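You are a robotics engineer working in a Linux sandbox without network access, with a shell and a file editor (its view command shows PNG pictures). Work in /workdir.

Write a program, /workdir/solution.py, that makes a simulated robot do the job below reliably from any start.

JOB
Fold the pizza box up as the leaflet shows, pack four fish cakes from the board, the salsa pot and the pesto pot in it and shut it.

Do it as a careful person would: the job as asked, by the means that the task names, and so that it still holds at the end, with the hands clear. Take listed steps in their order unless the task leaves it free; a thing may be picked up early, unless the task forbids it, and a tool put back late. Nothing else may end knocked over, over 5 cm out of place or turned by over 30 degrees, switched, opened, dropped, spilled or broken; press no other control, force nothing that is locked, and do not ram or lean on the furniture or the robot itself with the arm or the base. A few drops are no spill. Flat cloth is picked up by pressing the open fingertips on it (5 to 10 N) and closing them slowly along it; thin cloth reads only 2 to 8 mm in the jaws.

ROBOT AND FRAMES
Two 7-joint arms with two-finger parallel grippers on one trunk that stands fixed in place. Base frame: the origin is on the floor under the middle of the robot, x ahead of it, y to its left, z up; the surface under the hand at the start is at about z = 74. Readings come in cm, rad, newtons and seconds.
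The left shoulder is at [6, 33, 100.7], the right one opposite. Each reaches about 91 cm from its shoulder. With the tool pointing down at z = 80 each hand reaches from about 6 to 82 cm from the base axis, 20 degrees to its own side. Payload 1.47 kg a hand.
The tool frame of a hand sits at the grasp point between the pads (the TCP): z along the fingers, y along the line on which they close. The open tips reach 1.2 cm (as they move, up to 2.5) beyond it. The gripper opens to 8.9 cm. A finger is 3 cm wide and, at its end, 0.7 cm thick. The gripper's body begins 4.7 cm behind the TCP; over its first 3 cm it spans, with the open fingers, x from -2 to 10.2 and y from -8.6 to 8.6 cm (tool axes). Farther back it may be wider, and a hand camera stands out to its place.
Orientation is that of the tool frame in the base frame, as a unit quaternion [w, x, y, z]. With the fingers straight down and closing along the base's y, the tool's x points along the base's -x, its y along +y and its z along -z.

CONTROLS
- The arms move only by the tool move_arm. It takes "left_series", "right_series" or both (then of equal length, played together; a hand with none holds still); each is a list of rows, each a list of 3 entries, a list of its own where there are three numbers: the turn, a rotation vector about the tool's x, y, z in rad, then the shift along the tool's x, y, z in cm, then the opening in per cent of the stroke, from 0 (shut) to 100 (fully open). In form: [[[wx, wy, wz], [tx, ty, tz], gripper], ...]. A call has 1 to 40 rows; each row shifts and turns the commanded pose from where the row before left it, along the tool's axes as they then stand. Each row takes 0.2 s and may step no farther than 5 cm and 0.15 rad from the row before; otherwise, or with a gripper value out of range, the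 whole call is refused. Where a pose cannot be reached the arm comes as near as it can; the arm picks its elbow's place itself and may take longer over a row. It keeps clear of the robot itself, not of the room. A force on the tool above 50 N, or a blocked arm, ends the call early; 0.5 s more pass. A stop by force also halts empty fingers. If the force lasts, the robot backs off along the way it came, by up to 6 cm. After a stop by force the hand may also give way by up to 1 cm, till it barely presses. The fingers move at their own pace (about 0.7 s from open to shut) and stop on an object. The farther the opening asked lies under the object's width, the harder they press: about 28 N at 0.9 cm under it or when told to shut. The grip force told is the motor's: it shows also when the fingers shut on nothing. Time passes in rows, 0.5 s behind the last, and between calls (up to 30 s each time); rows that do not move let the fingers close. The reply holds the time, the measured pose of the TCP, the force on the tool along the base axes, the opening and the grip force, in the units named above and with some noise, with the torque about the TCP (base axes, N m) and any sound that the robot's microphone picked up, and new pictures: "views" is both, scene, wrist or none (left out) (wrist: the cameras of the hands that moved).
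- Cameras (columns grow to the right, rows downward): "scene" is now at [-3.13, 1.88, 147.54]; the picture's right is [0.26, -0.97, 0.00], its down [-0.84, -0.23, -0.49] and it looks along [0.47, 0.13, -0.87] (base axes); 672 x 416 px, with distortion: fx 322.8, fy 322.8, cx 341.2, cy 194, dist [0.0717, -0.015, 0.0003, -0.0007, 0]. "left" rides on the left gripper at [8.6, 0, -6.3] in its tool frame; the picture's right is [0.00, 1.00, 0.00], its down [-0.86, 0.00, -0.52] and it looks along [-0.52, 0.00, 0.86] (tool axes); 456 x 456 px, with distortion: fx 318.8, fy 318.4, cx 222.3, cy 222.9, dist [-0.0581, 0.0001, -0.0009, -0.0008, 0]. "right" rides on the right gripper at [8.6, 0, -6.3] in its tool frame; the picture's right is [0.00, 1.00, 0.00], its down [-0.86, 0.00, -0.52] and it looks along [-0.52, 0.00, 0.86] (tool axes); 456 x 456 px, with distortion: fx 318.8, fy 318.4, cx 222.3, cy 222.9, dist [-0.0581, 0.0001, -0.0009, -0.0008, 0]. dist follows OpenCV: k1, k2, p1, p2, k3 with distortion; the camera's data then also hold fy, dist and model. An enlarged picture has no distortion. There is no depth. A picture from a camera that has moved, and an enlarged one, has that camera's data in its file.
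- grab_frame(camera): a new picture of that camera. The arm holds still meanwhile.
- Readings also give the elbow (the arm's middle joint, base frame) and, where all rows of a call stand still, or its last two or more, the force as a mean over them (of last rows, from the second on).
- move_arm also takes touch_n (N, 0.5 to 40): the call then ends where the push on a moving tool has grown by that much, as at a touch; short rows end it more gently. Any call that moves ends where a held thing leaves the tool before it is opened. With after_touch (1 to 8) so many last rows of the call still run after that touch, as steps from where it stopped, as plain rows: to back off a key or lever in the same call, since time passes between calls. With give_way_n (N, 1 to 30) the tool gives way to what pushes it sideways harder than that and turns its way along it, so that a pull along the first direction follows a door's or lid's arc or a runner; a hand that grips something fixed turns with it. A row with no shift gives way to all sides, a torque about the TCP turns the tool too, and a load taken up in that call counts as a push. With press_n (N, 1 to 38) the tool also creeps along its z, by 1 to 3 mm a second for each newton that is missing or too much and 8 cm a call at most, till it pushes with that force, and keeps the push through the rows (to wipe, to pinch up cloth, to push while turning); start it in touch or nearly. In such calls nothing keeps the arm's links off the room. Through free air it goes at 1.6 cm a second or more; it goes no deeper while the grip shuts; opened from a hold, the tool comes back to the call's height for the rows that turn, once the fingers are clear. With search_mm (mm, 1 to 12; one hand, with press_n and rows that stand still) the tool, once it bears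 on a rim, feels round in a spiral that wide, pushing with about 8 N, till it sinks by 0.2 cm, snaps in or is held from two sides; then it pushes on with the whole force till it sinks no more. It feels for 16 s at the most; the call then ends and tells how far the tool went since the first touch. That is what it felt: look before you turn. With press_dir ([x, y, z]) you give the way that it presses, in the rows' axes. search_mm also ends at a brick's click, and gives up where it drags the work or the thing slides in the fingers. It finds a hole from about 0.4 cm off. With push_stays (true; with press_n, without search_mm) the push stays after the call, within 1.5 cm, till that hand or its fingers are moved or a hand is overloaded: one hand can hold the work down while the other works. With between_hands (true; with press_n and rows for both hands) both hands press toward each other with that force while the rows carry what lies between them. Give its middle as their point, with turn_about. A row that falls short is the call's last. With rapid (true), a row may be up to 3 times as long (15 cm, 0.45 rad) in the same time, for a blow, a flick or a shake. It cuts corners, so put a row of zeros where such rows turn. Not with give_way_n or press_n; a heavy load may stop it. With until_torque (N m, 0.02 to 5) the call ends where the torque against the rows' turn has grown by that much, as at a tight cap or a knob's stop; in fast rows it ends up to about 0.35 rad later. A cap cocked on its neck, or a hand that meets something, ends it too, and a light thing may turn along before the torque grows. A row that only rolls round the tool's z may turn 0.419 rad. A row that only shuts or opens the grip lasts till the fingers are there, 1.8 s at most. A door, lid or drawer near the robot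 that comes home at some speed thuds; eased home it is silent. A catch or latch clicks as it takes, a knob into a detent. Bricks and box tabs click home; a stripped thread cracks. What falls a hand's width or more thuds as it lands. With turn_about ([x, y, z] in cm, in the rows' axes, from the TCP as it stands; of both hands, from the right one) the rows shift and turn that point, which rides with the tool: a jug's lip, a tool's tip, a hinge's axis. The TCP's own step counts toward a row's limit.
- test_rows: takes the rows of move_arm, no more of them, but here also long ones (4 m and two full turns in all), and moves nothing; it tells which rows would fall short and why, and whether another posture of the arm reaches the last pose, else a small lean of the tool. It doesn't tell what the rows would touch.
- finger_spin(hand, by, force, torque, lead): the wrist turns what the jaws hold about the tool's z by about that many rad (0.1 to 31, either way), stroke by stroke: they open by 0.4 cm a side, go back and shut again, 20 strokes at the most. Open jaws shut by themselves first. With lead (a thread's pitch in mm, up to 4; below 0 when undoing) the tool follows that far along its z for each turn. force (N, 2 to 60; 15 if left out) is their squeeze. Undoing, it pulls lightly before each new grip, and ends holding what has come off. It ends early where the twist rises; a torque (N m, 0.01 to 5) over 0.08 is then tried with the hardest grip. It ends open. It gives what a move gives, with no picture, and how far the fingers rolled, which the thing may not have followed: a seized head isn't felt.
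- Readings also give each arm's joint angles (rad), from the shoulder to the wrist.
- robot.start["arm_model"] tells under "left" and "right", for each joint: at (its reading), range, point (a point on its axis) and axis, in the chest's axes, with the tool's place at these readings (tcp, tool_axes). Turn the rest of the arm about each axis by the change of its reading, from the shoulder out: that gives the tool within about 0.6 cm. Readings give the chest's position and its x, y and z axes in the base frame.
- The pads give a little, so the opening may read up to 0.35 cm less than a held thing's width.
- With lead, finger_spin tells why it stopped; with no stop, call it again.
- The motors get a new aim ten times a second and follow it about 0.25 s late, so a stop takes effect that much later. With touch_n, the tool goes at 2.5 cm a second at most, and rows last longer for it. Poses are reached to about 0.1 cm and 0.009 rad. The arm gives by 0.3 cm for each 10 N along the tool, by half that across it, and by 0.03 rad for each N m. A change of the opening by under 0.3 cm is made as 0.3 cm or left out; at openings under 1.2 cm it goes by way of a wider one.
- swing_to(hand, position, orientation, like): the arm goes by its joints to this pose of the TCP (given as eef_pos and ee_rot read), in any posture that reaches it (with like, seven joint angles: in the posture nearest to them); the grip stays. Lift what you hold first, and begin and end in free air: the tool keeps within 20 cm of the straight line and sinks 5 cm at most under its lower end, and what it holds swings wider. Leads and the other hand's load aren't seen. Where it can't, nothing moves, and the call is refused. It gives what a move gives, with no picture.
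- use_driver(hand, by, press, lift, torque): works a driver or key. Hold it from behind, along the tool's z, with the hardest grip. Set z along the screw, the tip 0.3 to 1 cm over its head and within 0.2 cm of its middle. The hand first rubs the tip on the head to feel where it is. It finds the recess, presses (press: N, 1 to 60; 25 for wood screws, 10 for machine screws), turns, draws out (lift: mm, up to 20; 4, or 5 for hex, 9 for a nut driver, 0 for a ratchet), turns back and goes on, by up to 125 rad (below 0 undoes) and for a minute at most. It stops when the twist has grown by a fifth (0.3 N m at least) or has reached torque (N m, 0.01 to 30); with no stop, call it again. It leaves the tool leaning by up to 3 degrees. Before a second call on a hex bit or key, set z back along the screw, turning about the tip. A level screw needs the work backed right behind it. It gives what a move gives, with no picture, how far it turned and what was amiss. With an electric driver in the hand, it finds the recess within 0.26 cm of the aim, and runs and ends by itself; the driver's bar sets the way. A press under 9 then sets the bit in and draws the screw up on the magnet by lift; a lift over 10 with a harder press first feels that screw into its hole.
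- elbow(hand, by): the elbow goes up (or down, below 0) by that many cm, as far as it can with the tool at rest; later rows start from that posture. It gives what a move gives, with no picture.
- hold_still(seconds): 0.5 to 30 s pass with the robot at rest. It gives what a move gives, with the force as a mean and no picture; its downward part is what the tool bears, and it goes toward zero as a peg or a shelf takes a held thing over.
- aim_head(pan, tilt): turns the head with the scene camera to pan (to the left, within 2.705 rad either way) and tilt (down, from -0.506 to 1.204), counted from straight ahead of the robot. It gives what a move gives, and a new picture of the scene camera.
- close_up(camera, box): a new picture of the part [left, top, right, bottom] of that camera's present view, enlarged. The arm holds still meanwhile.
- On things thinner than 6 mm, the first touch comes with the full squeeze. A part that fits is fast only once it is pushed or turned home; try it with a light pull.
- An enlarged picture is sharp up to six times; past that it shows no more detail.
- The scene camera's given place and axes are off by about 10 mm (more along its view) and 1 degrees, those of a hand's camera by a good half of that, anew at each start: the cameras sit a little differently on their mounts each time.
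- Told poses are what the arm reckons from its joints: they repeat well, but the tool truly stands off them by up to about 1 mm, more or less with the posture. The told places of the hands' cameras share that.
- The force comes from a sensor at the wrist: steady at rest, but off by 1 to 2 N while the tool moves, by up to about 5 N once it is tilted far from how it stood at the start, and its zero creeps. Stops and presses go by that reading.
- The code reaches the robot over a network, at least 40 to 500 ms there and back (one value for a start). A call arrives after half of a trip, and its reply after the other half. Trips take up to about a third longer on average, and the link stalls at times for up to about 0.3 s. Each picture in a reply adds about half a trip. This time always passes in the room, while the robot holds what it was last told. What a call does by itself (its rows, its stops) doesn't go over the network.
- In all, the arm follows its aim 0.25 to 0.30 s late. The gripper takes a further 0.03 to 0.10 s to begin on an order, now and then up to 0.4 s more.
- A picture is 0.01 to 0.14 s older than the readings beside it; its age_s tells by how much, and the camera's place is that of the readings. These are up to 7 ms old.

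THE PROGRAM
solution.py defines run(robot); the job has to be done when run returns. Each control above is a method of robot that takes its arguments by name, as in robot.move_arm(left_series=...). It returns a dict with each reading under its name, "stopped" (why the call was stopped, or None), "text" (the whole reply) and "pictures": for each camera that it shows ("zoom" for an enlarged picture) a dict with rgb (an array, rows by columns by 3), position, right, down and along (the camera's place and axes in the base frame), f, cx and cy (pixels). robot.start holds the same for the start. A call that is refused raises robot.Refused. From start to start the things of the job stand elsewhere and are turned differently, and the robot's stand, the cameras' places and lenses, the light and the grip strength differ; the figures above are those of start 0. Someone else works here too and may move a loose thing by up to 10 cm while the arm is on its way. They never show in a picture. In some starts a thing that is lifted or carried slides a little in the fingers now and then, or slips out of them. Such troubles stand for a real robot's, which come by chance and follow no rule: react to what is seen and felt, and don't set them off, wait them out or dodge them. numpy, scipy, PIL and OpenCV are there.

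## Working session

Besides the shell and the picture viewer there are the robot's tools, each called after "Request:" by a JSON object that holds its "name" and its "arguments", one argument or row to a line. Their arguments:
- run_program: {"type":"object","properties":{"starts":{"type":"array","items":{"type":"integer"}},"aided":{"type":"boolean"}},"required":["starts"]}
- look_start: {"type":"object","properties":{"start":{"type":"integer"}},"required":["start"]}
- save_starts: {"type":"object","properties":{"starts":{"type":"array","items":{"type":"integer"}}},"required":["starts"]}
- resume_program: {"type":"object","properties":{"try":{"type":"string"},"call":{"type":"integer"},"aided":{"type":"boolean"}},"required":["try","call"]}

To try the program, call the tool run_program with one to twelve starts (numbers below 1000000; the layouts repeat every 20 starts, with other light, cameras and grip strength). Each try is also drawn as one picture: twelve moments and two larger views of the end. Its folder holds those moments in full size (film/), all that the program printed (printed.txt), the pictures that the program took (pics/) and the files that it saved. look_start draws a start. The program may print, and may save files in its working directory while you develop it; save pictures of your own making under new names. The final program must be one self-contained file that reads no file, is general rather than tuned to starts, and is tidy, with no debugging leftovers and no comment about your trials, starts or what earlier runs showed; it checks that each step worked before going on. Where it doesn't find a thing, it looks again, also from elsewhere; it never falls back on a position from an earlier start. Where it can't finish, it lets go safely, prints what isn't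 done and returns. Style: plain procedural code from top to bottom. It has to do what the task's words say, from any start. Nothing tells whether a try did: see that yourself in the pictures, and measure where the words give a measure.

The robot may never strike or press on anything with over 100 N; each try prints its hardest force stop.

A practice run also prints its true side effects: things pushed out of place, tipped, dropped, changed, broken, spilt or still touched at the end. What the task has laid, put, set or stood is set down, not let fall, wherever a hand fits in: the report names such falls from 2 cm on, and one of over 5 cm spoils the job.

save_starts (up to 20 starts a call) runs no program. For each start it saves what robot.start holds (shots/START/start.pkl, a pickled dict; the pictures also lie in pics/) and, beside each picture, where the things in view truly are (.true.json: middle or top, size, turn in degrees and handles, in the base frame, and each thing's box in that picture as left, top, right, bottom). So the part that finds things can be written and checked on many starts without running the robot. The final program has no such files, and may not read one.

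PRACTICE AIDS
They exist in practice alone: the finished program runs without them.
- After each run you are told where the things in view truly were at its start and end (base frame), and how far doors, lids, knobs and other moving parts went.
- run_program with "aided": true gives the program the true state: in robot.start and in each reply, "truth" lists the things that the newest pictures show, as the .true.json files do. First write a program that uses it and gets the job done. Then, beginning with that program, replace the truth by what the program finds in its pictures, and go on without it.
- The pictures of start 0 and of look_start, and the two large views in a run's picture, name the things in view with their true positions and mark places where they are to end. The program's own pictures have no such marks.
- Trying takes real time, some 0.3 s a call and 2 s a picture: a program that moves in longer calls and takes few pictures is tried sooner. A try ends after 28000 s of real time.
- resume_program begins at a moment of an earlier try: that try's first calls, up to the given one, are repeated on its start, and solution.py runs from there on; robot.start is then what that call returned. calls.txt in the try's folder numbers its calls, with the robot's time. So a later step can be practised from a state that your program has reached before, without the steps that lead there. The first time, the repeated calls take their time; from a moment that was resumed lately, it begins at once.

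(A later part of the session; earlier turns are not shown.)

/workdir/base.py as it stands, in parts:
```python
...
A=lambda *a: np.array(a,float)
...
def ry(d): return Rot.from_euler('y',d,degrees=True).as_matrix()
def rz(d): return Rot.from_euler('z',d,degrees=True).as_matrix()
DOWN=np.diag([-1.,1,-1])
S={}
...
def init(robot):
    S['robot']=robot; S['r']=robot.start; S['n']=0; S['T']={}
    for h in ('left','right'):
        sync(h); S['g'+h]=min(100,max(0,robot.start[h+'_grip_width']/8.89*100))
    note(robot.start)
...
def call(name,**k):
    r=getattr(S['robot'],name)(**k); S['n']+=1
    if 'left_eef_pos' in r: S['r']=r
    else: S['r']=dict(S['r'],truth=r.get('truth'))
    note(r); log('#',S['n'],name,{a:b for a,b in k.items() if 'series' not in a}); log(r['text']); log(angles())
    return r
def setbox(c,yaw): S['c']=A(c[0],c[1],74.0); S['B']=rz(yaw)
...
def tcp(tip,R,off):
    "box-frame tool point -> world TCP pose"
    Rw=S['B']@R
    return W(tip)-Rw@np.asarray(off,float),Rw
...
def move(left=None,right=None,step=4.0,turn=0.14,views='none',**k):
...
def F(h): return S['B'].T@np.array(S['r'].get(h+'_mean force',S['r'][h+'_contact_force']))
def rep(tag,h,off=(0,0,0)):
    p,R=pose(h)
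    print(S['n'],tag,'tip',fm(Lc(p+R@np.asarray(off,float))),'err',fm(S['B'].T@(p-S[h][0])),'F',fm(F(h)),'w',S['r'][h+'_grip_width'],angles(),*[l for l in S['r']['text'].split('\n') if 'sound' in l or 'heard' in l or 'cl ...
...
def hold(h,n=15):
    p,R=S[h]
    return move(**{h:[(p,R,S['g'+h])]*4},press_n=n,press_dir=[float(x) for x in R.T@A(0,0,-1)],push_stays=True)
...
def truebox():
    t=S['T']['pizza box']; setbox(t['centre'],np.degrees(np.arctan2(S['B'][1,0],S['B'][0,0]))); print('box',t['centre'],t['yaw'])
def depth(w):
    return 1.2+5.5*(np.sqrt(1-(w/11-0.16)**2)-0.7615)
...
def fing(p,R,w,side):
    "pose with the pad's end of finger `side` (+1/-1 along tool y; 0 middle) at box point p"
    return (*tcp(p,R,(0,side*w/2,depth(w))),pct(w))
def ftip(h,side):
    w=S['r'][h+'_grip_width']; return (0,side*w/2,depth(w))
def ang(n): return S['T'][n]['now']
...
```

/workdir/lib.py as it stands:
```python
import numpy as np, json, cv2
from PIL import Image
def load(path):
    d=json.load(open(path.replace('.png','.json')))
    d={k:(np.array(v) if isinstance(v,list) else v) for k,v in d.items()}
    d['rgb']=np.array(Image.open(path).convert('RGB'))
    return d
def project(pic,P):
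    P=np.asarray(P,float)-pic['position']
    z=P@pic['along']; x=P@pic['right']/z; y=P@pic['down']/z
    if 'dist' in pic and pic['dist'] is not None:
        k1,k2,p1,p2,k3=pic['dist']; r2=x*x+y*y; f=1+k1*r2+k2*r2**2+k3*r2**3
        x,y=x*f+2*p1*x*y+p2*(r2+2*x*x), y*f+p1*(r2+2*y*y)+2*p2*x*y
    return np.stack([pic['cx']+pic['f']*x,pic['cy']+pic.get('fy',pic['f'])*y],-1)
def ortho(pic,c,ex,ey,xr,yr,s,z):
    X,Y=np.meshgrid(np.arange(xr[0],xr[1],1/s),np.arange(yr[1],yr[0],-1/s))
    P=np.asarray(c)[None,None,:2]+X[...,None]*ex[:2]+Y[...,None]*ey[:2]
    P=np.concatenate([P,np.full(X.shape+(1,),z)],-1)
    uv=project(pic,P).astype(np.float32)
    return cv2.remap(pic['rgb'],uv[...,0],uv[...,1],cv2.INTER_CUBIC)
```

```bash
cd /workdir; cat > e1.py <<'E'
def run(robot):
    init(robot)
    setbox((50.9,-7.8),3)
    T=(0,0,1.2)
    RL=ry(30)@rz(180)@DOWN
    R2=ry(-10)@rz(-90)@DOWN
    move(right=[(S['right'][0]+A(-3,0,6),S['right'][1],100)],left=[(S['left'][0]+A(0,0,3),S['left'][1],100)])
    move(left=[(*tcp((4,0,3),RL,T),100),(*tcp((4,0,1.2),RL,T),100)])
    hold('left',25); truebox()
    P=lambda x,z,w=8.89,R=R2:fing((x,0,z),R,w,-1)
    off=lambda:ftip('right',-1)
    move(right=[P(-15.5,5),P(-15.5,0.25)])
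    def arc(a):
        t=np.radians(a); return P(-9.65-4.85*np.cos(t)+np.interp(a,[0,10,25,45,70],[0.3,0.5,0.9,0.9,0.7]),np.interp(a,[10,30,45,70],[0.25,1.6,2.4,3.0]),np.interp(a,[20,70],[8.89,4]))
    for a in (10,20,30,40,50,60,70,80):
        move(right=[arc(a-5),arc(a),arc(a),arc(a)]); rep('arc%d'%a,'right',off())
    move(right=[P(-15.5,3.4,8.89)]*3,step=0.5); rep('free','right',off())
    if ang('right side')<20: return
    move(right=[P(-16.5,7)])
    truebox()
    move(right=[fing((-16.5,0,7),R2,0,0)]*3)
    def push(a,r=4.2):
        t=np.radians(a); return fing((-9.65-r*np.cos(t)-0.15*np.sin(t)-0.6,0,0.15+r*np.sin(t)-0.15*np.cos(t)-(0.3 if a>90 else 0.6)),R2,0,0)
    TC=(0,0,2.44)
    move(right=[fing((-16.5,0,0.8),R2,0,0),push(30),push(45)],step=1)
    for top in (100,125,150,175):
        o='top %d:'%top
        for a in range(top-45,top+1,15):
            move(right=[push(a)]*3,step=0.5); o+=' %.0f(%.1f,%.1f)'%(ang('right side'),F('right')[0],F('right')[2])
        o+=' back'
        for a in range(top-20,top-101,-20):
            if a<20: break
            move(right=[push(a)]*3,step=0.5); o+=' %.0f(%.1f,%.1f)'%(ang('right side'),F('right')[0],F('right')[2])
        print(o)
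    move(right=[push(50)]*3,step=0.5); print(ang('right side'))
    call('hold_still',seconds=10); rep('wait','right',TC)
E
cat base.py e1.py > solution.py; sed -n 15,20p runs/016_start16/calls.txt
```

```text
15 32.4 s move_arm
16 37.2 s move_arm
17 40.1 s move_arm
18 40.9 s move_arm
19 42.5 s move_arm
20 43.7 s move_arm
```

Request:
{"name": "resume_program", "arguments": {
  "try": "runs/016_start16",
  "call": 17,
  "aided": true
}}

```text
start 16: the program ran to its end; ended at 148 s after 53 calls; force stops 1, the hardest at 50 N; side effects: cake box is still touched; picture: runs/017_start16/film.png
truly, at the start (base frame, cm): pizza box middle [47.1, -7.7, 74.1], turned -177.0 degrees; fish cake middle [57.0, 25.8, 76.2], turned 119.0 degrees; pizza box inside top [47.1, -7.8, 74.3], turned -177.0 degrees; fish cake middle [64.9, 28.6, 76.2], turned 169.0 degrees; fish cake middle [54.1, 34.0, 76.2], turned 19.0 degrees; fish cake middle [62.1, 36.7, 76.2], turned 69.0 degrees; salsa pot middle [59.9, 17.3, 76.5], turned -161.0 degrees; pesto pot middle [67.9, 20.1, 76.5], turned -141.0 degrees; pizza box right side middle [35.1, -8.3, 74.1], turned to 0.0 degrees (shut 90.0, open 0.0); board middle [61.0, 27.0, 74.6], turned -161.0 degrees; pizza box right front ear middle [34.5, 4.0, 74.1], turned to -0.0 degrees (shut 90.0, open 0.0); pizza box front wall middle [46.5, 4.4, 74.1], turned to -0.0 degrees (shut 90.0, open 0.0); pizza box wall top middle [46.4, 7.1, 74.1], turned to -0.0 degrees (shut 90.0, open 0.0); pizza box right back ear middle [35.7, -20.3, 74.1], turned to 0.0 degrees (shut 90.0, open 0.0); pizza box inner wall middle [46.2, 9.8, 74.1], turned to 0.0 degrees (shut 90.0, open 0.0); pizza box back wall middle [47.7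, -19.7, 74.1], turned to -0.0 degrees (shut 90.0, open 0.0)
truly, at the end (base frame, cm): pizza box middle [52.3, -7.9, 74.1], turned -177.0 degrees; fish cake middle [58.6, 26.1, 76.2], turned 125.0 degrees; pizza box inside top [52.3, -8.0, 74.3], turned -177.0 degrees; fish cake middle [66.2, 29.7, 76.2], turned 175.0 degrees; fish cake middle [55.0, 33.9, 76.2], turned 25.0 degrees; fish cake middle [62.6, 37.5, 76.2], turned 75.0 degrees; salsa pot middle [62.3, 18.0, 76.5], turned -155.0 degrees; pesto pot middle [69.9, 21.5, 76.5], turned -135.0 degrees; pizza box right side middle [42.6, -8.4, 76.6], turned to 88.0 degrees (shut 90.0, open 0.0); pizza box left side middle [64.3, -7.2, 74.2], turned to 1.2 degrees (shut 90.0, open 0.0); pizza box right back ear middle [41.6, -20.0, 76.5], turned to -37.1 degrees (shut 90.0, open 0.0); pizza box right front ear middle [40.2, 3.1, 76.5], turned to -37.1 degrees (shut 90.0, open 0.0); pizza box front wall middle [51.6, 4.2, 74.2], turned to 0.1 degrees (shut 90.0, open 0.0); pizza box back wall middle [53.0, -19.9, 74.1], turned to 0.0 degrees (shut 90.0, open 0.0); pizza box wall top middle [51.5, 6.9, 74.2], turned to 0.2 degrees (shut 90.0, open 0.0); pizza box left back ear middle [65.0, -19.2, 74.2], turned to 0.0 degrees (shut 90.0, open 0.0)
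truly, parts that move: pizza box right side turns from 90 (shut) to 0 (open) degrees: 0 at the start, 0 to 160.6 on the way, 88 at the end; pizza box right front ear turns from 90 (shut) to 0 (open) degrees: -0 at the start, -77 to -0 on the way, -37.1 at the end; pizza box front wall turns from 90 (shut) to 0 (open) degrees: -0 at the start, -0 to 0.4 on the way, 0.1 at the end; pizza box wall top turns from 90 (shut) to 0 (open) degrees: -0 at the start, -0.1 to 0.2 on the way, 0.2 at the end; pizza box right back ear turns from 90 (shut) to 0 (open) degrees: 0 at the start, -76.9 to 0.1 on the way, -37.1 at the end; pizza box inner wall turns from 90 (shut) to 0 (open) degrees: 0 at the start, 0 to 0 on the way, 0 at the end; pizza box back wall turns from 90 (shut) to 0 (open) degrees: -0 at the start, -0 to 0.7 on the way, 0 at the end; pizza box right lid wing turns from 90 (shut) to 0 (open) degrees: 0 at the start, 0 to 0 on the way, 0 at the end
SHORT 2 left hand out of reach, approached as far as the arm can: row 2 (row 2: the arm is stretched; short by 1.3 cm and 0.035 rad)
box [51.0, -7.8, 74.1] -177.0
5 arc10 tip [-14.09 0.03 0.23] err [-0.16 0.03 -0.03] F [-2.22 -0.71 -0.36] w 8.88 ls=1 rs=11
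6 arc20 tip [-13.79 -0.01 0.85] err [-0.34 0.00 -0.11] F [-6.28 -0.99 -0.80] w 8.88 ls=1 rs=19
7 arc30 tip [-13.40 -0.01 1.49] err [-0.38 0.01 -0.17] F [-5.37 -0.53 -2.04] w 8.0 ls=1 rs=27
8 arc40 tip [-13.02 -0.00 1.98] err [-0.44 0.02 -0.23] F [-8.06 -0.77 -1.43] w 7.08 ls=1 rs=34
9 arc50 tip [-12.50 0.00 2.49] err [-0.42 0.02 -0.10] F [-9.27 -1.10 0.67] w 6.2 ls=1 rs=42
10 arc60 tip [-11.88 0.08 2.81] err [-0.42 0.11 -0.01] F [-9.11 -0.87 2.59] w 5.2 ls=1 rs=52
11 arc70 tip [-10.95 0.14 3.00] err [-0.26 0.16 -0.01] F [-6.00 0.25 0.87] w 4.12 ls=1 rs=64
12 arc80 tip [-10.03 0.10 3.02] err [-0.18 0.11 0.00] F [-4.85 0.18 0.77] w 4.08 ls=1 rs=75
13 free tip [-15.49 0.05 3.51] err [0.02 0.05 0.10] F [-0.26 0.03 -0.31] w 8.88 ls=1 rs=37
box [51.6, -7.9, 74.1] -176.0
top 100: 65(-2.9,-2.1) 77(-3.7,-3.0) 90(-4.1,-2.2) 97(-4.3,-0.5) back 82(-3.1,4.3) 66(-5.7,10.7) 40(-10.8,10.1) 19(-9.7,5.4)
top 125: 75(-5.3,7.7) 88(-3.3,-0.6) 103(-4.1,1.4) 118(-3.3,2.9) back 98(-2.4,0.1) 82(-2.2,4.3) 65(-3.4,6.6) 44(-6.1,7.0) 24(-3.1,3.0)
top 150: 93(-2.7,0.6) 109(-2.8,3.8) 126(-2.3,4.1) 139(-4.4,9.5) back 122(-1.9,1.8) 99(-1.4,1.2) 83(-1.4,3.9) 65(-1.6,3.4) 47(-1.5,2.7)
top 175: 120(-0.7,5.3) 135(-2.6,5.5) 146(-8.0,16.5) 161(-7.9,22.0) back 149(-0.5,3.8) 126(-2.2,0.2) 108(-0.7,1.1) 88(-0.4,-0.2) 88(-0.2,-0.2)
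88.0
53 wait tip [-13.07 -0.02 2.74] err [0.01 -0.02 0.08] F [-0.10 0.10 0.02] w 0.0 ls=1 rbe=-37 rfe=-37 rs=88
```

```bash
cd /workdir
cat > kin.py <<'E'
import numpy as np,pickle
from scipy.spatial.transform import Rotation as Rot
M=pickle.load(open('/workdir/shots/0/start.pkl','rb'))['arm_model']
def rot(a,t):
    K=np.array([[0,-a[2],a[1]],[a[2],0,-a[0]],[-a[1],a[0],0]]); return np.eye(3)+np.sin(t)*K+(1-np.cos(t))*K@K
def fk(h,q):
    m=M[h]; R=np.eye(3); t=np.array([0,0,100.7]); P=[];Ax=[]
    for i in range(7):
        a=np.array(m['axis'][i]); a/=np.linalg.norm(a); p=np.array(m['point'][i])
        P.append(R@p+t); Ax.append(R@a)
        Ri=rot(a,q[i]-m['at'][i]); t=t+R@(p-Ri@p); R=R@Ri
    return R@np.array(m['tcp'])+t,R@np.array(m['tool_axes']).T,np.array(P),np.array(Ax)
def ik(h,p,R,q0,it=80):
    q=np.array(q0,float); lo,hi=np.array(M[h]['range']).T
    for _ in range(it):
        t,Rt,P,Ax=fk(h,q)
        e=np.r_[(p-t)/30,Rot.from_matrix(R@Rt.T).as_rotvec()]
        if np.linalg.norm(e)<1e-4: break
        J=np.vstack([np.cross(Ax,t-P).T/30,Ax.T])
        dq=J.T@np.linalg.solve(J@J.T+1e-3*np.eye(6),e)
        q=np.clip(q+dq*min(1,0.3/np.abs(dq).max()),lo+0.02,hi-0.02)
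    return q,np.linalg.norm(e)*30
E
python3 - <<'E'
from lib import *
import pickle
from kin import *
print(fk('right',[0.5,-0.1,0,1.8,0,1.2,0])[2].round(1))
W=[]
for s in range(20):
    pic=load(f'shots/{s}/pics/000_scene.png')
    im=ortho(pic,(0,0,0),np.array([0,-1.,0]),np.array([1.,0,0]),(-55,80),(10,95),3.6,74).copy()
    for x in range(20,95,10): cv2.line(im,(0,int((95-x)*3.6)),(12,int((95-x)*3.6)),(255,0,0),1); cv2.putText(im,str(x),(12,int((95-x)*3.6)+4),0,0.35,(255,0,0),1)
    cv2.line(im,(int(55*3.6),0),(int(55*3.6),400),(0,255,0),1); cv2.putText(im,str(s),(440,20),0,0.7,(255,0,0),2)
    W.append(im)
Image.fromarray(np.vstack([np.hstack(W[i*4:i*4+4]) for i in range(5)])).save('pics/lay.png')
E
```

```text
[[  6.  -33.  100.7]
 [  6.  -33.  100.7]
 [  3.4 -34.4 129.9]
 [  8.  -31.9 130.4]
 [ 38.7 -15.1 133.6]
 [ 38.7 -15.1 133.6]
 [ 47.2 -10.5 126. ]]
```

View /workdir/pics/lay.png

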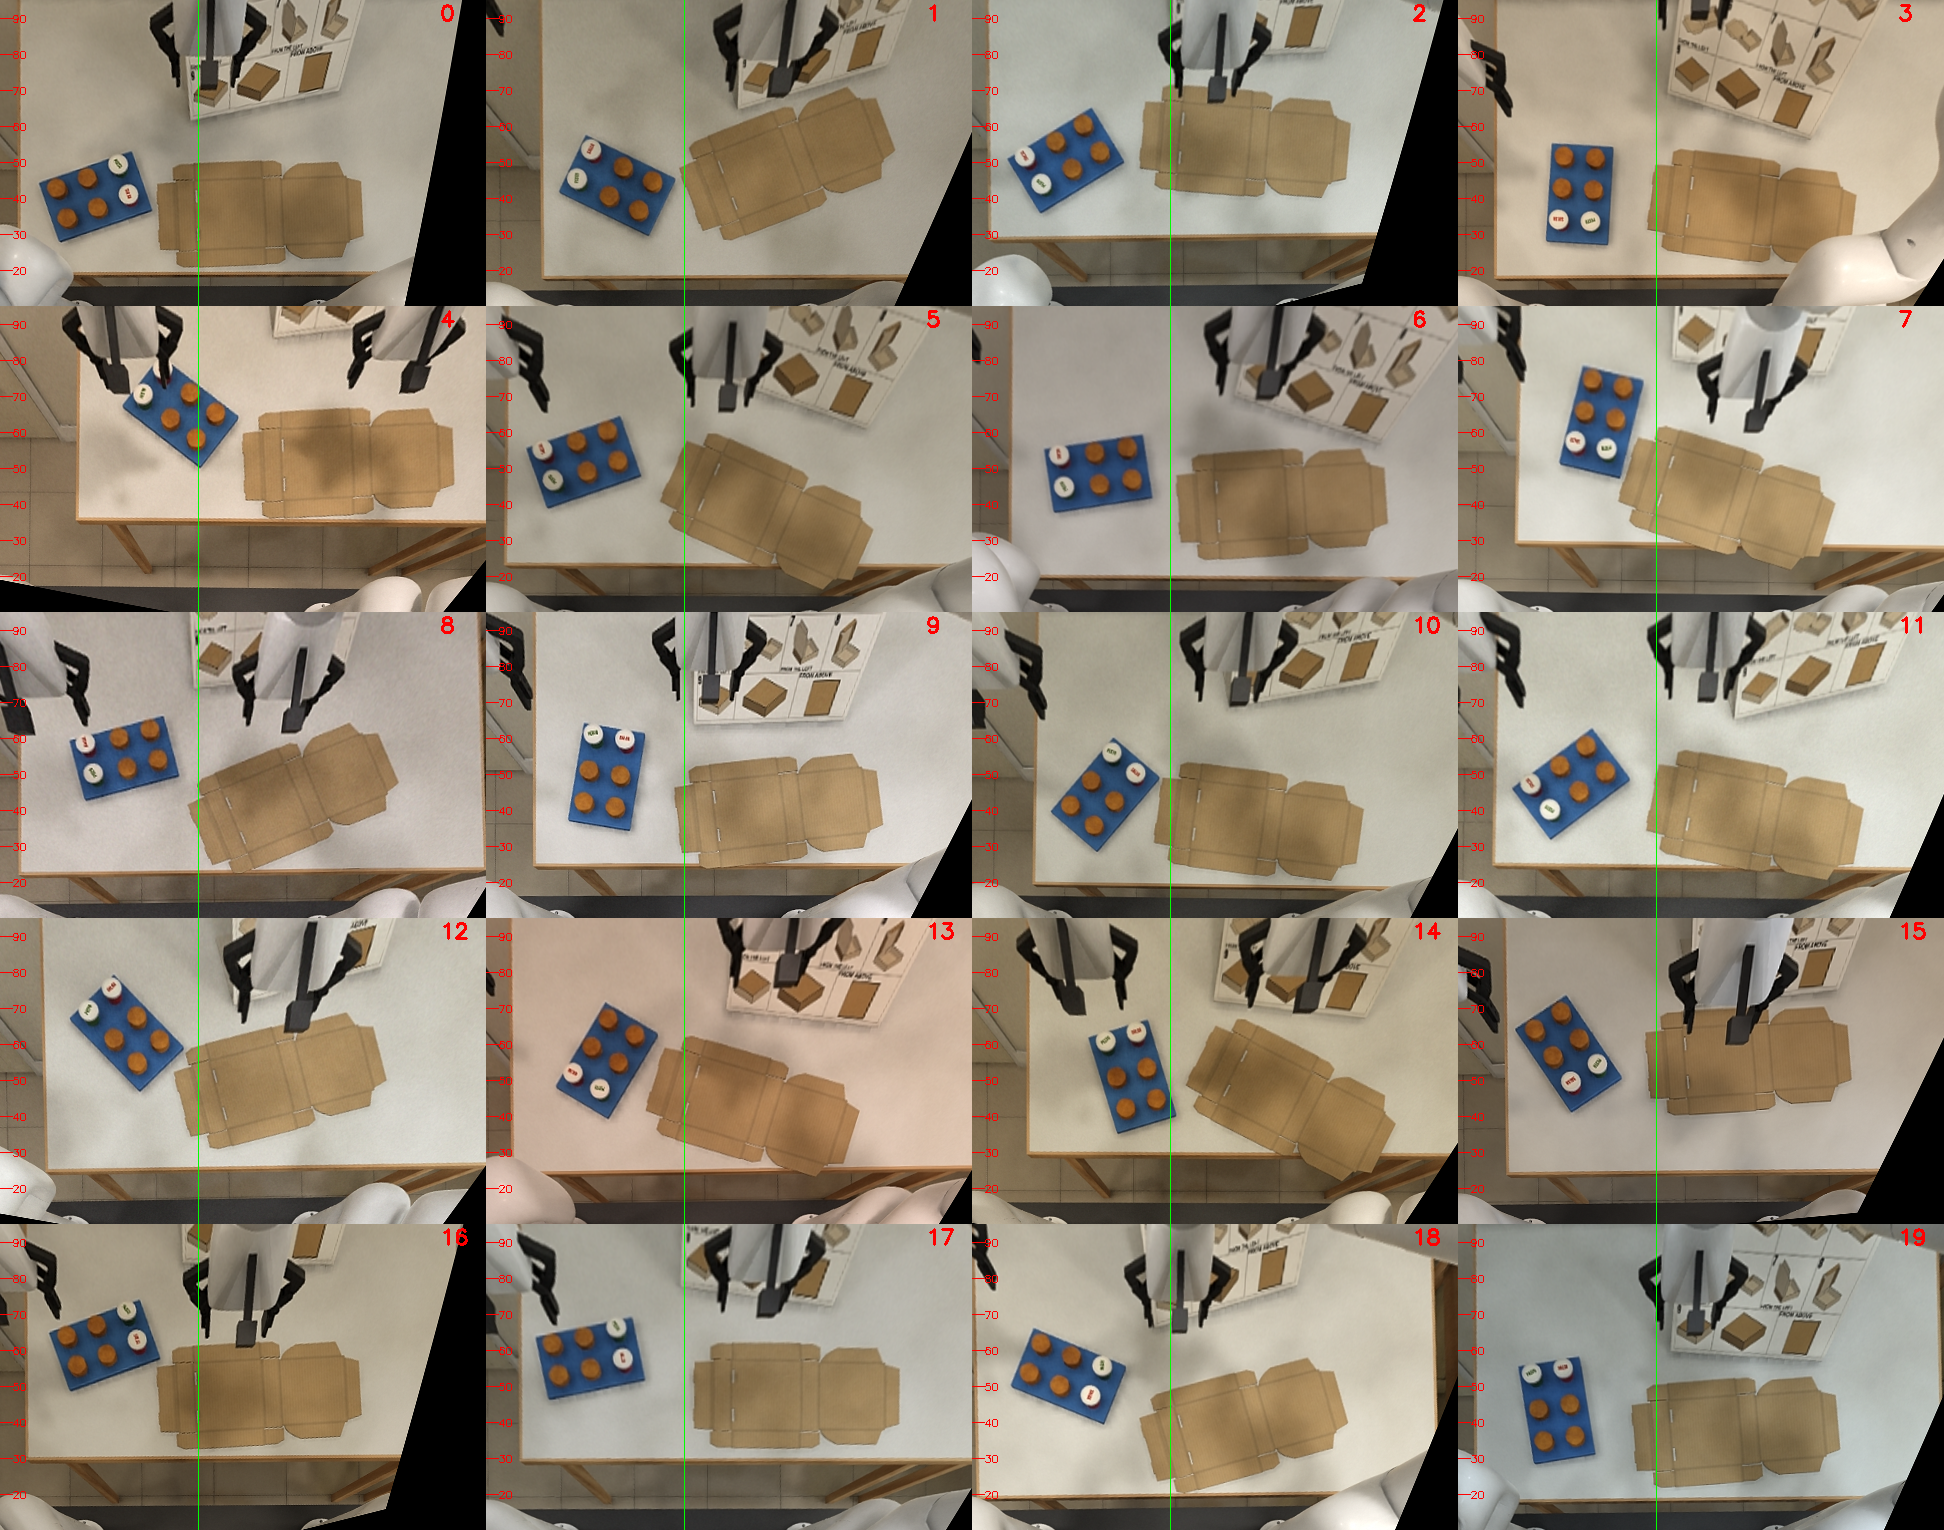

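```bash
cd /workdir; ls; cat base.py; cat e1.py
```

```text
base.py
e1.py
kin.py
lib.py
pics
runs
shots
solution.py
start0
import numpy as np, json, pickle
from scipy.spatial.transform import Rotation as Rot
A=lambda *a: np.array(a,float)
def rx(d): return Rot.from_euler('x',d,degrees=True).as_matrix()
def ry(d): return Rot.from_euler('y',d,degrees=True).as_matrix()
def rz(d): return Rot.from_euler('z',d,degrees=True).as_matrix()
DOWN=np.diag([-1.,1,-1])
S={}
LOG=open('log.txt','w')
def log(*a):
    print(*a,file=LOG,flush=True)
def pose(h):
    r=S['r']; q=r[h+'_ee_rot']; return np.array(r[h+'_eef_pos'],float), Rot.from_quat([q[1],q[2],q[3],q[0]]).as_matrix()
def sync(h): S[h]=pose(h)
def init(robot):
    S['robot']=robot; S['r']=robot.start; S['n']=0; S['T']={}
    for h in ('left','right'):
        sync(h); S['g'+h]=min(100,max(0,robot.start[h+'_grip_width']/8.89*100))
    note(robot.start)
def note(r):
    for t in r.get('truth') or []: S['T'][t['name'].replace('pizza box ','')]=t
def angles():
    return ' '.join('%s=%.0f'%(''.join(w[0] for w in t['name'].split()[2:]),t['now']) for t in sorted(S['r'].get('truth') or [],key=lambda t:t['name']) if 'now' in t and abs(t['now'])>0.5)
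def call(name,**k):
    r=getattr(S['robot'],name)(**k); S['n']+=1
    if 'left_eef_pos' in r: S['r']=r
    else: S['r']=dict(S['r'],truth=r.get('truth'))
    note(r); log('#',S['n'],name,{a:b for a,b in k.items() if 'series' not in a}); log(r['text']); log(angles())
    return r
def setbox(c,yaw): S['c']=A(c[0],c[1],74.0); S['B']=rz(yaw)
def W(p): return S['c']+S['B']@np.asarray(p,float)
def Lc(p): return S['B'].T@(np.asarray(p,float)-S['c'])
def tipd(g):
    w=g/100*8.89/2
    return np.interp(g,[0,25,50,75,100],[2.5,2.45,2.25,1.85,1.2])
def tcp(tip,R,off):
    "box-frame tool point -> world TCP pose"
    Rw=S['B']@R
    return W(tip)-Rw@np.asarray(off,float),Rw
def mkrows(h,way,step,turn):
    p,R=S[h]; g=S['g'+h]; out=[]
    for p1,R1,g1 in way:
        rv=Rot.from_matrix(R.T@R1).as_rotvec()
        n=int(max(1,np.ceil(np.linalg.norm(p1-p)/step-1e-6),np.ceil(np.linalg.norm(rv)/turn-1e-6)))
        for i in range(n):
            Ri=R@Rot.from_rotvec(rv*i/n).as_matrix()
            out.append([[float(x) for x in rv/n],[float(x) for x in Ri.T@(p1-p)/n],float(g+(g1-g)*(i+1)/n)])
        p,R,g=p1,R1,g1
    return out,(p,R),g
def move(left=None,right=None,step=4.0,turn=0.14,views='none',**k):
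    rows={}
    for h,way in (('left',left),('right',right)):
        if way: rows[h],S[h],S['g'+h]=mkrows(h,way,step,turn)
    n=max(len(v) for v in rows.values())
    for h,v in rows.items(): v+= [[[0,0,0],[0,0,0],v[-1][2]]]*(n-len(v))
    for i in range(0,n,40):
        kk={h+'_series':v[i:i+40] for h,v in rows.items()}
        if i+40>=n and views!='none': kk['views']=views
        r=call('move_arm',**kk,**k)
        short=[l for l in r['text'].split('\n') if 'short by' in l or 'out of reach' in l]
        if short: print('SHORT',S['n'],short[0][:200])
        if r['stopped'] or short:
            if r['stopped'] and 'touch_n' not in k: print('STOP',S['n'],r['stopped'])
            for h in rows: sync(h)
            break
    if 'press_n' in k or 'give_way_n' in k:
        for h in rows: sync(h)
    return r
def F(h): return S['B'].T@np.array(S['r'].get(h+'_mean force',S['r'][h+'_contact_force']))
def rep(tag,h,off=(0,0,0)):
    p,R=pose(h)
    print(S['n'],tag,'tip',fm(Lc(p+R@np.asarray(off,float))),'err',fm(S['B'].T@(p-S[h][0])),'F',fm(F(h)),'w',S['r'][h+'_grip_width'],angles(),*[l for l in S['r']['text'].split('\n') if 'sound' in l or 'heard' in l or 'click' in l])
def swing(h,pr,like=None):
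    p,R=pr; q=Rot.from_matrix(R).as_quat()
    k=dict(like=list(like)) if like is not None else {}
    r=call('swing_to',hand=h,position=[float(x) for x in p],orientation=[float(q[3]),float(q[0]),float(q[1]),float(q[2])],**k); sync(h); return r
def zoom(P,size=12,cam='scene'):
    pic=S['pic']; d=W(P)-pic['position']; z=d@pic['along']
    u=pic['cx']+pic['f']*(d@pic['right'])/z; v=pic['cy']+pic['f']*(d@pic['down'])/z; s=pic['f']*size/z
    return call('close_up',camera=cam,box=[int(max(0,u-s*1.6)),int(max(0,v-s)),int(min(672,u+s*1.6)),int(min(416,v+s))])

def fm(v): return '['+' '.join('%.2f'%x for x in v)+']'
LIKE={'left':[0.8,-0.1,0,1.8,0,1.2,2.3],'right':[0.5,-0.1,0,1.8,0,1.2,2.0]}
def hold(h,n=15):
    p,R=S[h]
    return move(**{h:[(p,R,S['g'+h])]*4},press_n=n,press_dir=[float(x) for x in R.T@A(0,0,-1)],push_stays=True)
def still(h,n=3): return move(**{h:[(*S[h],S['g'+h])]*n})
def tipL(h,off):
    p,R=pose(h); return Lc(p+R@np.asarray(off,float))
def truebox():
    t=S['T']['pizza box']; setbox(t['centre'],np.degrees(np.arctan2(S['B'][1,0],S['B'][0,0]))); print('box',t['centre'],t['yaw'])
def depth(w):
    return 1.2+5.5*(np.sqrt(1-(w/11-0.16)**2)-0.7615)
def pct(w): return float(np.clip(w/8.89*100,0,100))
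def fing(p,R,w,side):
    "pose with the pad's end of finger `side` (+1/-1 along tool y; 0 middle) at box point p"
    return (*tcp(p,R,(0,side*w/2,depth(w))),pct(w))
def ftip(h,side):
    w=S['r'][h+'_grip_width']; return (0,side*w/2,depth(w))
def ang(n): return S['T'][n]['now']
def boxL(): return Lc(S['T']['pizza box']['centre'])
def run(robot):
    init(robot)
    setbox((50.9,-7.8),3)
    T=(0,0,1.2)
    RL=ry(30)@rz(180)@DOWN
    R2=ry(-10)@rz(-90)@DOWN
    move(right=[(S['right'][0]+A(-3,0,6),S['right'][1],100)],left=[(S['left'][0]+A(0,0,3),S['left'][1],100)])
    move(left=[(*tcp((4,0,3),RL,T),100),(*tcp((4,0,1.2),RL,T),100)])
    hold('left',25); truebox()
    P=lambda x,z,w=8.89,R=R2:fing((x,0,z),R,w,-1)
    off=lambda:ftip('right',-1)
    move(right=[P(-15.5,5),P(-15.5,0.25)])
    def arc(a):
        t=np.radians(a); return P(-9.65-4.85*np.cos(t)+np.interp(a,[0,10,25,45,70],[0.3,0.5,0.9,0.9,0.7]),np.interp(a,[10,30,45,70],[0.25,1.6,2.4,3.0]),np.interp(a,[20,70],[8.89,4]))
    for a in (10,20,30,40,50,60,70,80):
        move(right=[arc(a-5),arc(a),arc(a),arc(a)]); rep('arc%d'%a,'right',off())
    move(right=[P(-15.5,3.4,8.89)]*3,step=0.5); rep('free','right',off())
    if ang('right side')<20: return
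    move(right=[P(-16.5,7)])
    truebox()
    move(right=[fing((-16.5,0,7),R2,0,0)]*3)
    def push(a,r=4.2):
        t=np.radians(a); return fing((-9.65-r*np.cos(t)-0.15*np.sin(t)-0.6,0,0.15+r*np.sin(t)-0.15*np.cos(t)-(0.3 if a>90 else 0.6)),R2,0,0)
    TC=(0,0,2.44)
    move(right=[fing((-16.5,0,0.8),R2,0,0),push(30),push(45)],step=1)
    for top in (100,125,150,175):
        o='top %d:'%top
        for a in range(top-45,top+1,15):
            move(right=[push(a)]*3,step=0.5); o+=' %.0f(%.1f,%.1f)'%(ang('right side'),F('right')[0],F('right')[2])
        o+=' back'
        for a in range(top-20,top-101,-20):
            if a<20: break
            move(right=[push(a)]*3,step=0.5); o+=' %.0f(%.1f,%.1f)'%(ang('right side'),F('right')[0],F('right')[2])
        print(o)
    move(right=[push(50)]*3,step=0.5); print(ang('right side'))
    call('hold_still',seconds=10); rep('wait','right',TC)
```

```bash
cd /workdir; cat lib.py kin.py; ls runs; ls shots/0 shots/0/*; cat shots/0/pics/*scene*.true.json | head -c 5000
```

```text
import numpy as np, json, cv2
from PIL import Image
def load(path):
    d=json.load(open(path.replace('.png','.json')))
    d={k:(np.array(v) if isinstance(v,list) else v) for k,v in d.items()}
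    d['rgb']=np.array(Image.open(path).convert('RGB'))
    return d
def project(pic,P):
    P=np.asarray(P,float)-pic['position']
    z=P@pic['along']; x=P@pic['right']/z; y=P@pic['down']/z
    if 'dist' in pic and pic['dist'] is not None:
        k1,k2,p1,p2,k3=pic['dist']; r2=x*x+y*y; f=1+k1*r2+k2*r2**2+k3*r2**3
        x,y=x*f+2*p1*x*y+p2*(r2+2*x*x), y*f+p1*(r2+2*y*y)+2*p2*x*y
    return np.stack([pic['cx']+pic['f']*x,pic['cy']+pic.get('fy',pic['f'])*y],-1)
def ortho(pic,c,ex,ey,xr,yr,s,z):
    X,Y=np.meshgrid(np.arange(xr[0],xr[1],1/s),np.arange(yr[1],yr[0],-1/s))
    P=np.asarray(c)[None,None,:2]+X[...,None]*ex[:2]+Y[...,None]*ey[:2]
    P=np.concatenate([P,np.full(X.shape+(1,),z)],-1)
    uv=project(pic,P).astype(np.float32)
    return cv2.remap(pic['rgb'],uv[...,0],uv[...,1],cv2.INTER_CUBIC)
import numpy as np,pickle
from scipy.spatial.transform import Rotation as Rot
M=pickle.load(open('/workdir/shots/0/start.pkl','rb'))['arm_model']
def rot(a,t):
    K=np.array([[0,-a[2],a[1]],[a[2],0,-a[0]],[-a[1],a[0],0]]); return np.eye(3)+np.sin(t)*K+(1-np.cos(t))*K@K
def fk(h,q):
    m=M[h]; R=np.eye(3); t=np.array([0,0,100.7]); P=[];Ax=[]
    for i in range(7):
        a=np.array(m['axis'][i]); a/=np.linalg.norm(a); p=np.array(m['point'][i])
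        P.append(R@p+t); Ax.append(R@a)
        Ri=rot(a,q[i]-m['at'][i]); t=t+R@(p-Ri@p); R=R@Ri
    return R@np.array(m['tcp'])+t,R@np.array(m['tool_axes']).T,np.array(P),np.array(Ax)
def ik(h,p,R,q0,it=80):
    q=np.array(q0,float); lo,hi=np.array(M[h]['range']).T
    for _ in range(it):
        t,Rt,P,Ax=fk(h,q)
        e=np.r_[(p-t)/30,Rot.from_matrix(R@Rt.T).as_rotvec()]
        if np.linalg.norm(e)<1e-4: break
        J=np.vstack([np.cross(Ax,t-P).T/30,Ax.T])
        dq=J.T@np.linalg.solve(J@J.T+1e-3*np.eye(6),e)
        q=np.clip(q+dq*min(1,0.3/np.abs(dq).max()),lo+0.02,hi-0.02)
    return q,np.linalg.norm(e)*30
002_start1
003_start3
004_start3
005_start3
006_start16
007_start16
008_start16
009_start16
010_start16
011_start16
012_start16
013_start16
014_start16
015_start16
016_start16
017_start16
shots/0/start.pkl

shots/0:
pics
start.pkl

shots/0/pics:
000_left.json
000_left.png
000_left.true.json
000_right.json
000_right.png
000_right.true.json
000_scene.json
000_scene.png
000_scene.true.json
{"time_s": 0.0, "things": [{"name": "pizza box", "centre": [36.3, -8.8, 74.1], "size": [19.3, 19.3, 0.3], "yaw": -178.0, "tilt": 0, "foot_top_z": [74.0, 74.3], "box": [378, 177, 464, 262]}, {"name": "fish cake", "centre": [44.7, 29.6, 76.2], "size": [5.0, 5.0, 2.1], "yaw": 169.0, "tilt": 0, "foot_top_z": [75.2, 77.3], "box": [278, 145, 297, 162]}, {"name": "pizza box inside", "top": [36.3, -9.0, 74.3], "size": [16.6, 15.6], "yaw": -178.0}, {"name": "fish cake", "centre": [34.0, 35.1, 76.2], "size": [5.0, 5.0, 2.1], "yaw": 19.0, "tilt": 0, "foot_top_z": [75.2, 77.3], "box": [242, 171, 263, 191]}, {"name": "fish cake", "centre": [36.8, 26.9, 76.2], "size": [5.0, 5.0, 2.1], "yaw": 119.0, "tilt": 0, "foot_top_z": [75.2, 77.3], "box": [277, 170, 296, 189]}, {"name": "fish cake",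 "centre": [41.9, 37.8, 76.2], "size": [5.0, 5.0, 2.1], "yaw": 69.0, "tilt": 0, "foot_top_z": [75.2, 77.3], "box": [245, 146, 265, 164]}, {"name": "salsa pot", "centre": [39.7, 18.4, 76.5], "size": [5.0, 5.0, 2.7], "yaw": -161.0, "tilt": 0, "foot_top_z": [75.2, 77.9], "box": [311, 166, 331, 186]}, {"name": "pesto pot", "centre": [47.6, 21.1, 76.5], "size": [5.0, 5.0, 2.7], "yaw": -141.0, "tilt": 0, "foot_top_z": [75.2, 77.9], "box": [310, 141, 330, 160]}, {"name": "pizza box left front ear", "centre": [47.8, 3.9, 74.1], "handles": [[46.8, 6.1, 74.1]], "moves": "turns", "axis": [1.0, 0.04, 0.0], "pivot": [48.0, 1.0, 74.1], "now": -0.0, "shut_open": [90.0, 0.0], "box": [369, 161, 393, 176]}, {"name": "pizza box left side", "centre": [48.3, -8.4, 74.1], "moves": "turns", "axis": [0.04, -1.0, 0.0], "pivot": [45.9, -8.5, 74.1], "now": 0.0, "shut_open": [90.0, 0.0], "box": [390, 163, 464, 191]}, {"name": "pizza box front wall", "centre": [35.8, 3.2, 74.1], "moves": "turns", "axis": [1.0, 0.04, 0.0], "pivot": [35.9, 0.8, 74.1], "now": -0.0, "shut_open": [90.0, 0.0], "box": [358, 174, 390, 244]}, {"name": "pizza box wall top", "centre": [35.7, 6.0, 74.1], "moves": "turns", "axis": [1.0, 0.04, 0.0], "pivot": [35.7, 5.6, 74.1], "now": -0.0, "shut_open": [90.0, 0.0], "box": [355, 175, 371, 239]}, {"name": "pizza box inner wall", "centre": [35.6, 8.7, 74.1], "handles": [[35.5, 10.2, 74.1]], "moves": "turns", "axis": [1.0, 0.04, 0.0], "pivot": [35.7, 6.3, 74.1], "now": 0.0, "shut_open": [90.0, 0.0], "box": [337, 172, 370, 238]}, {"name": "pizza box left back ear", "centre": [48.8, -20.4, 74.1], "handles": [[47.9, -22.5, 74.1]], "moves": "turns", "axis": [-1.0, -0.04, 0.0], "pivot": [48.8, -17.7, 74.1], "now": 0.0, "shut_open": [90.0, 0.0], "box": [462, 176, 485, 194]}, {"name": "pizza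 box back wall", "centre": [36.8, -20.9, 74.1], "moves": "turns", "axis": [-1.0, -0.04, 0.0], "pivot": [36.7, -18.5, 74.1], "now": -0.0, "shut_open": [90.0, 0.0], "box": [461, 191, 484, 267]}, {"name": "board", "centre": [40.8, 28.1, 74.6], "size": [17.0, 27.0, 1.2], "yaw": -161.0, "tilt": 0, "foot_top_z": [74.0, 75.2], "box": [234, 140, 340, 201]}]}
```

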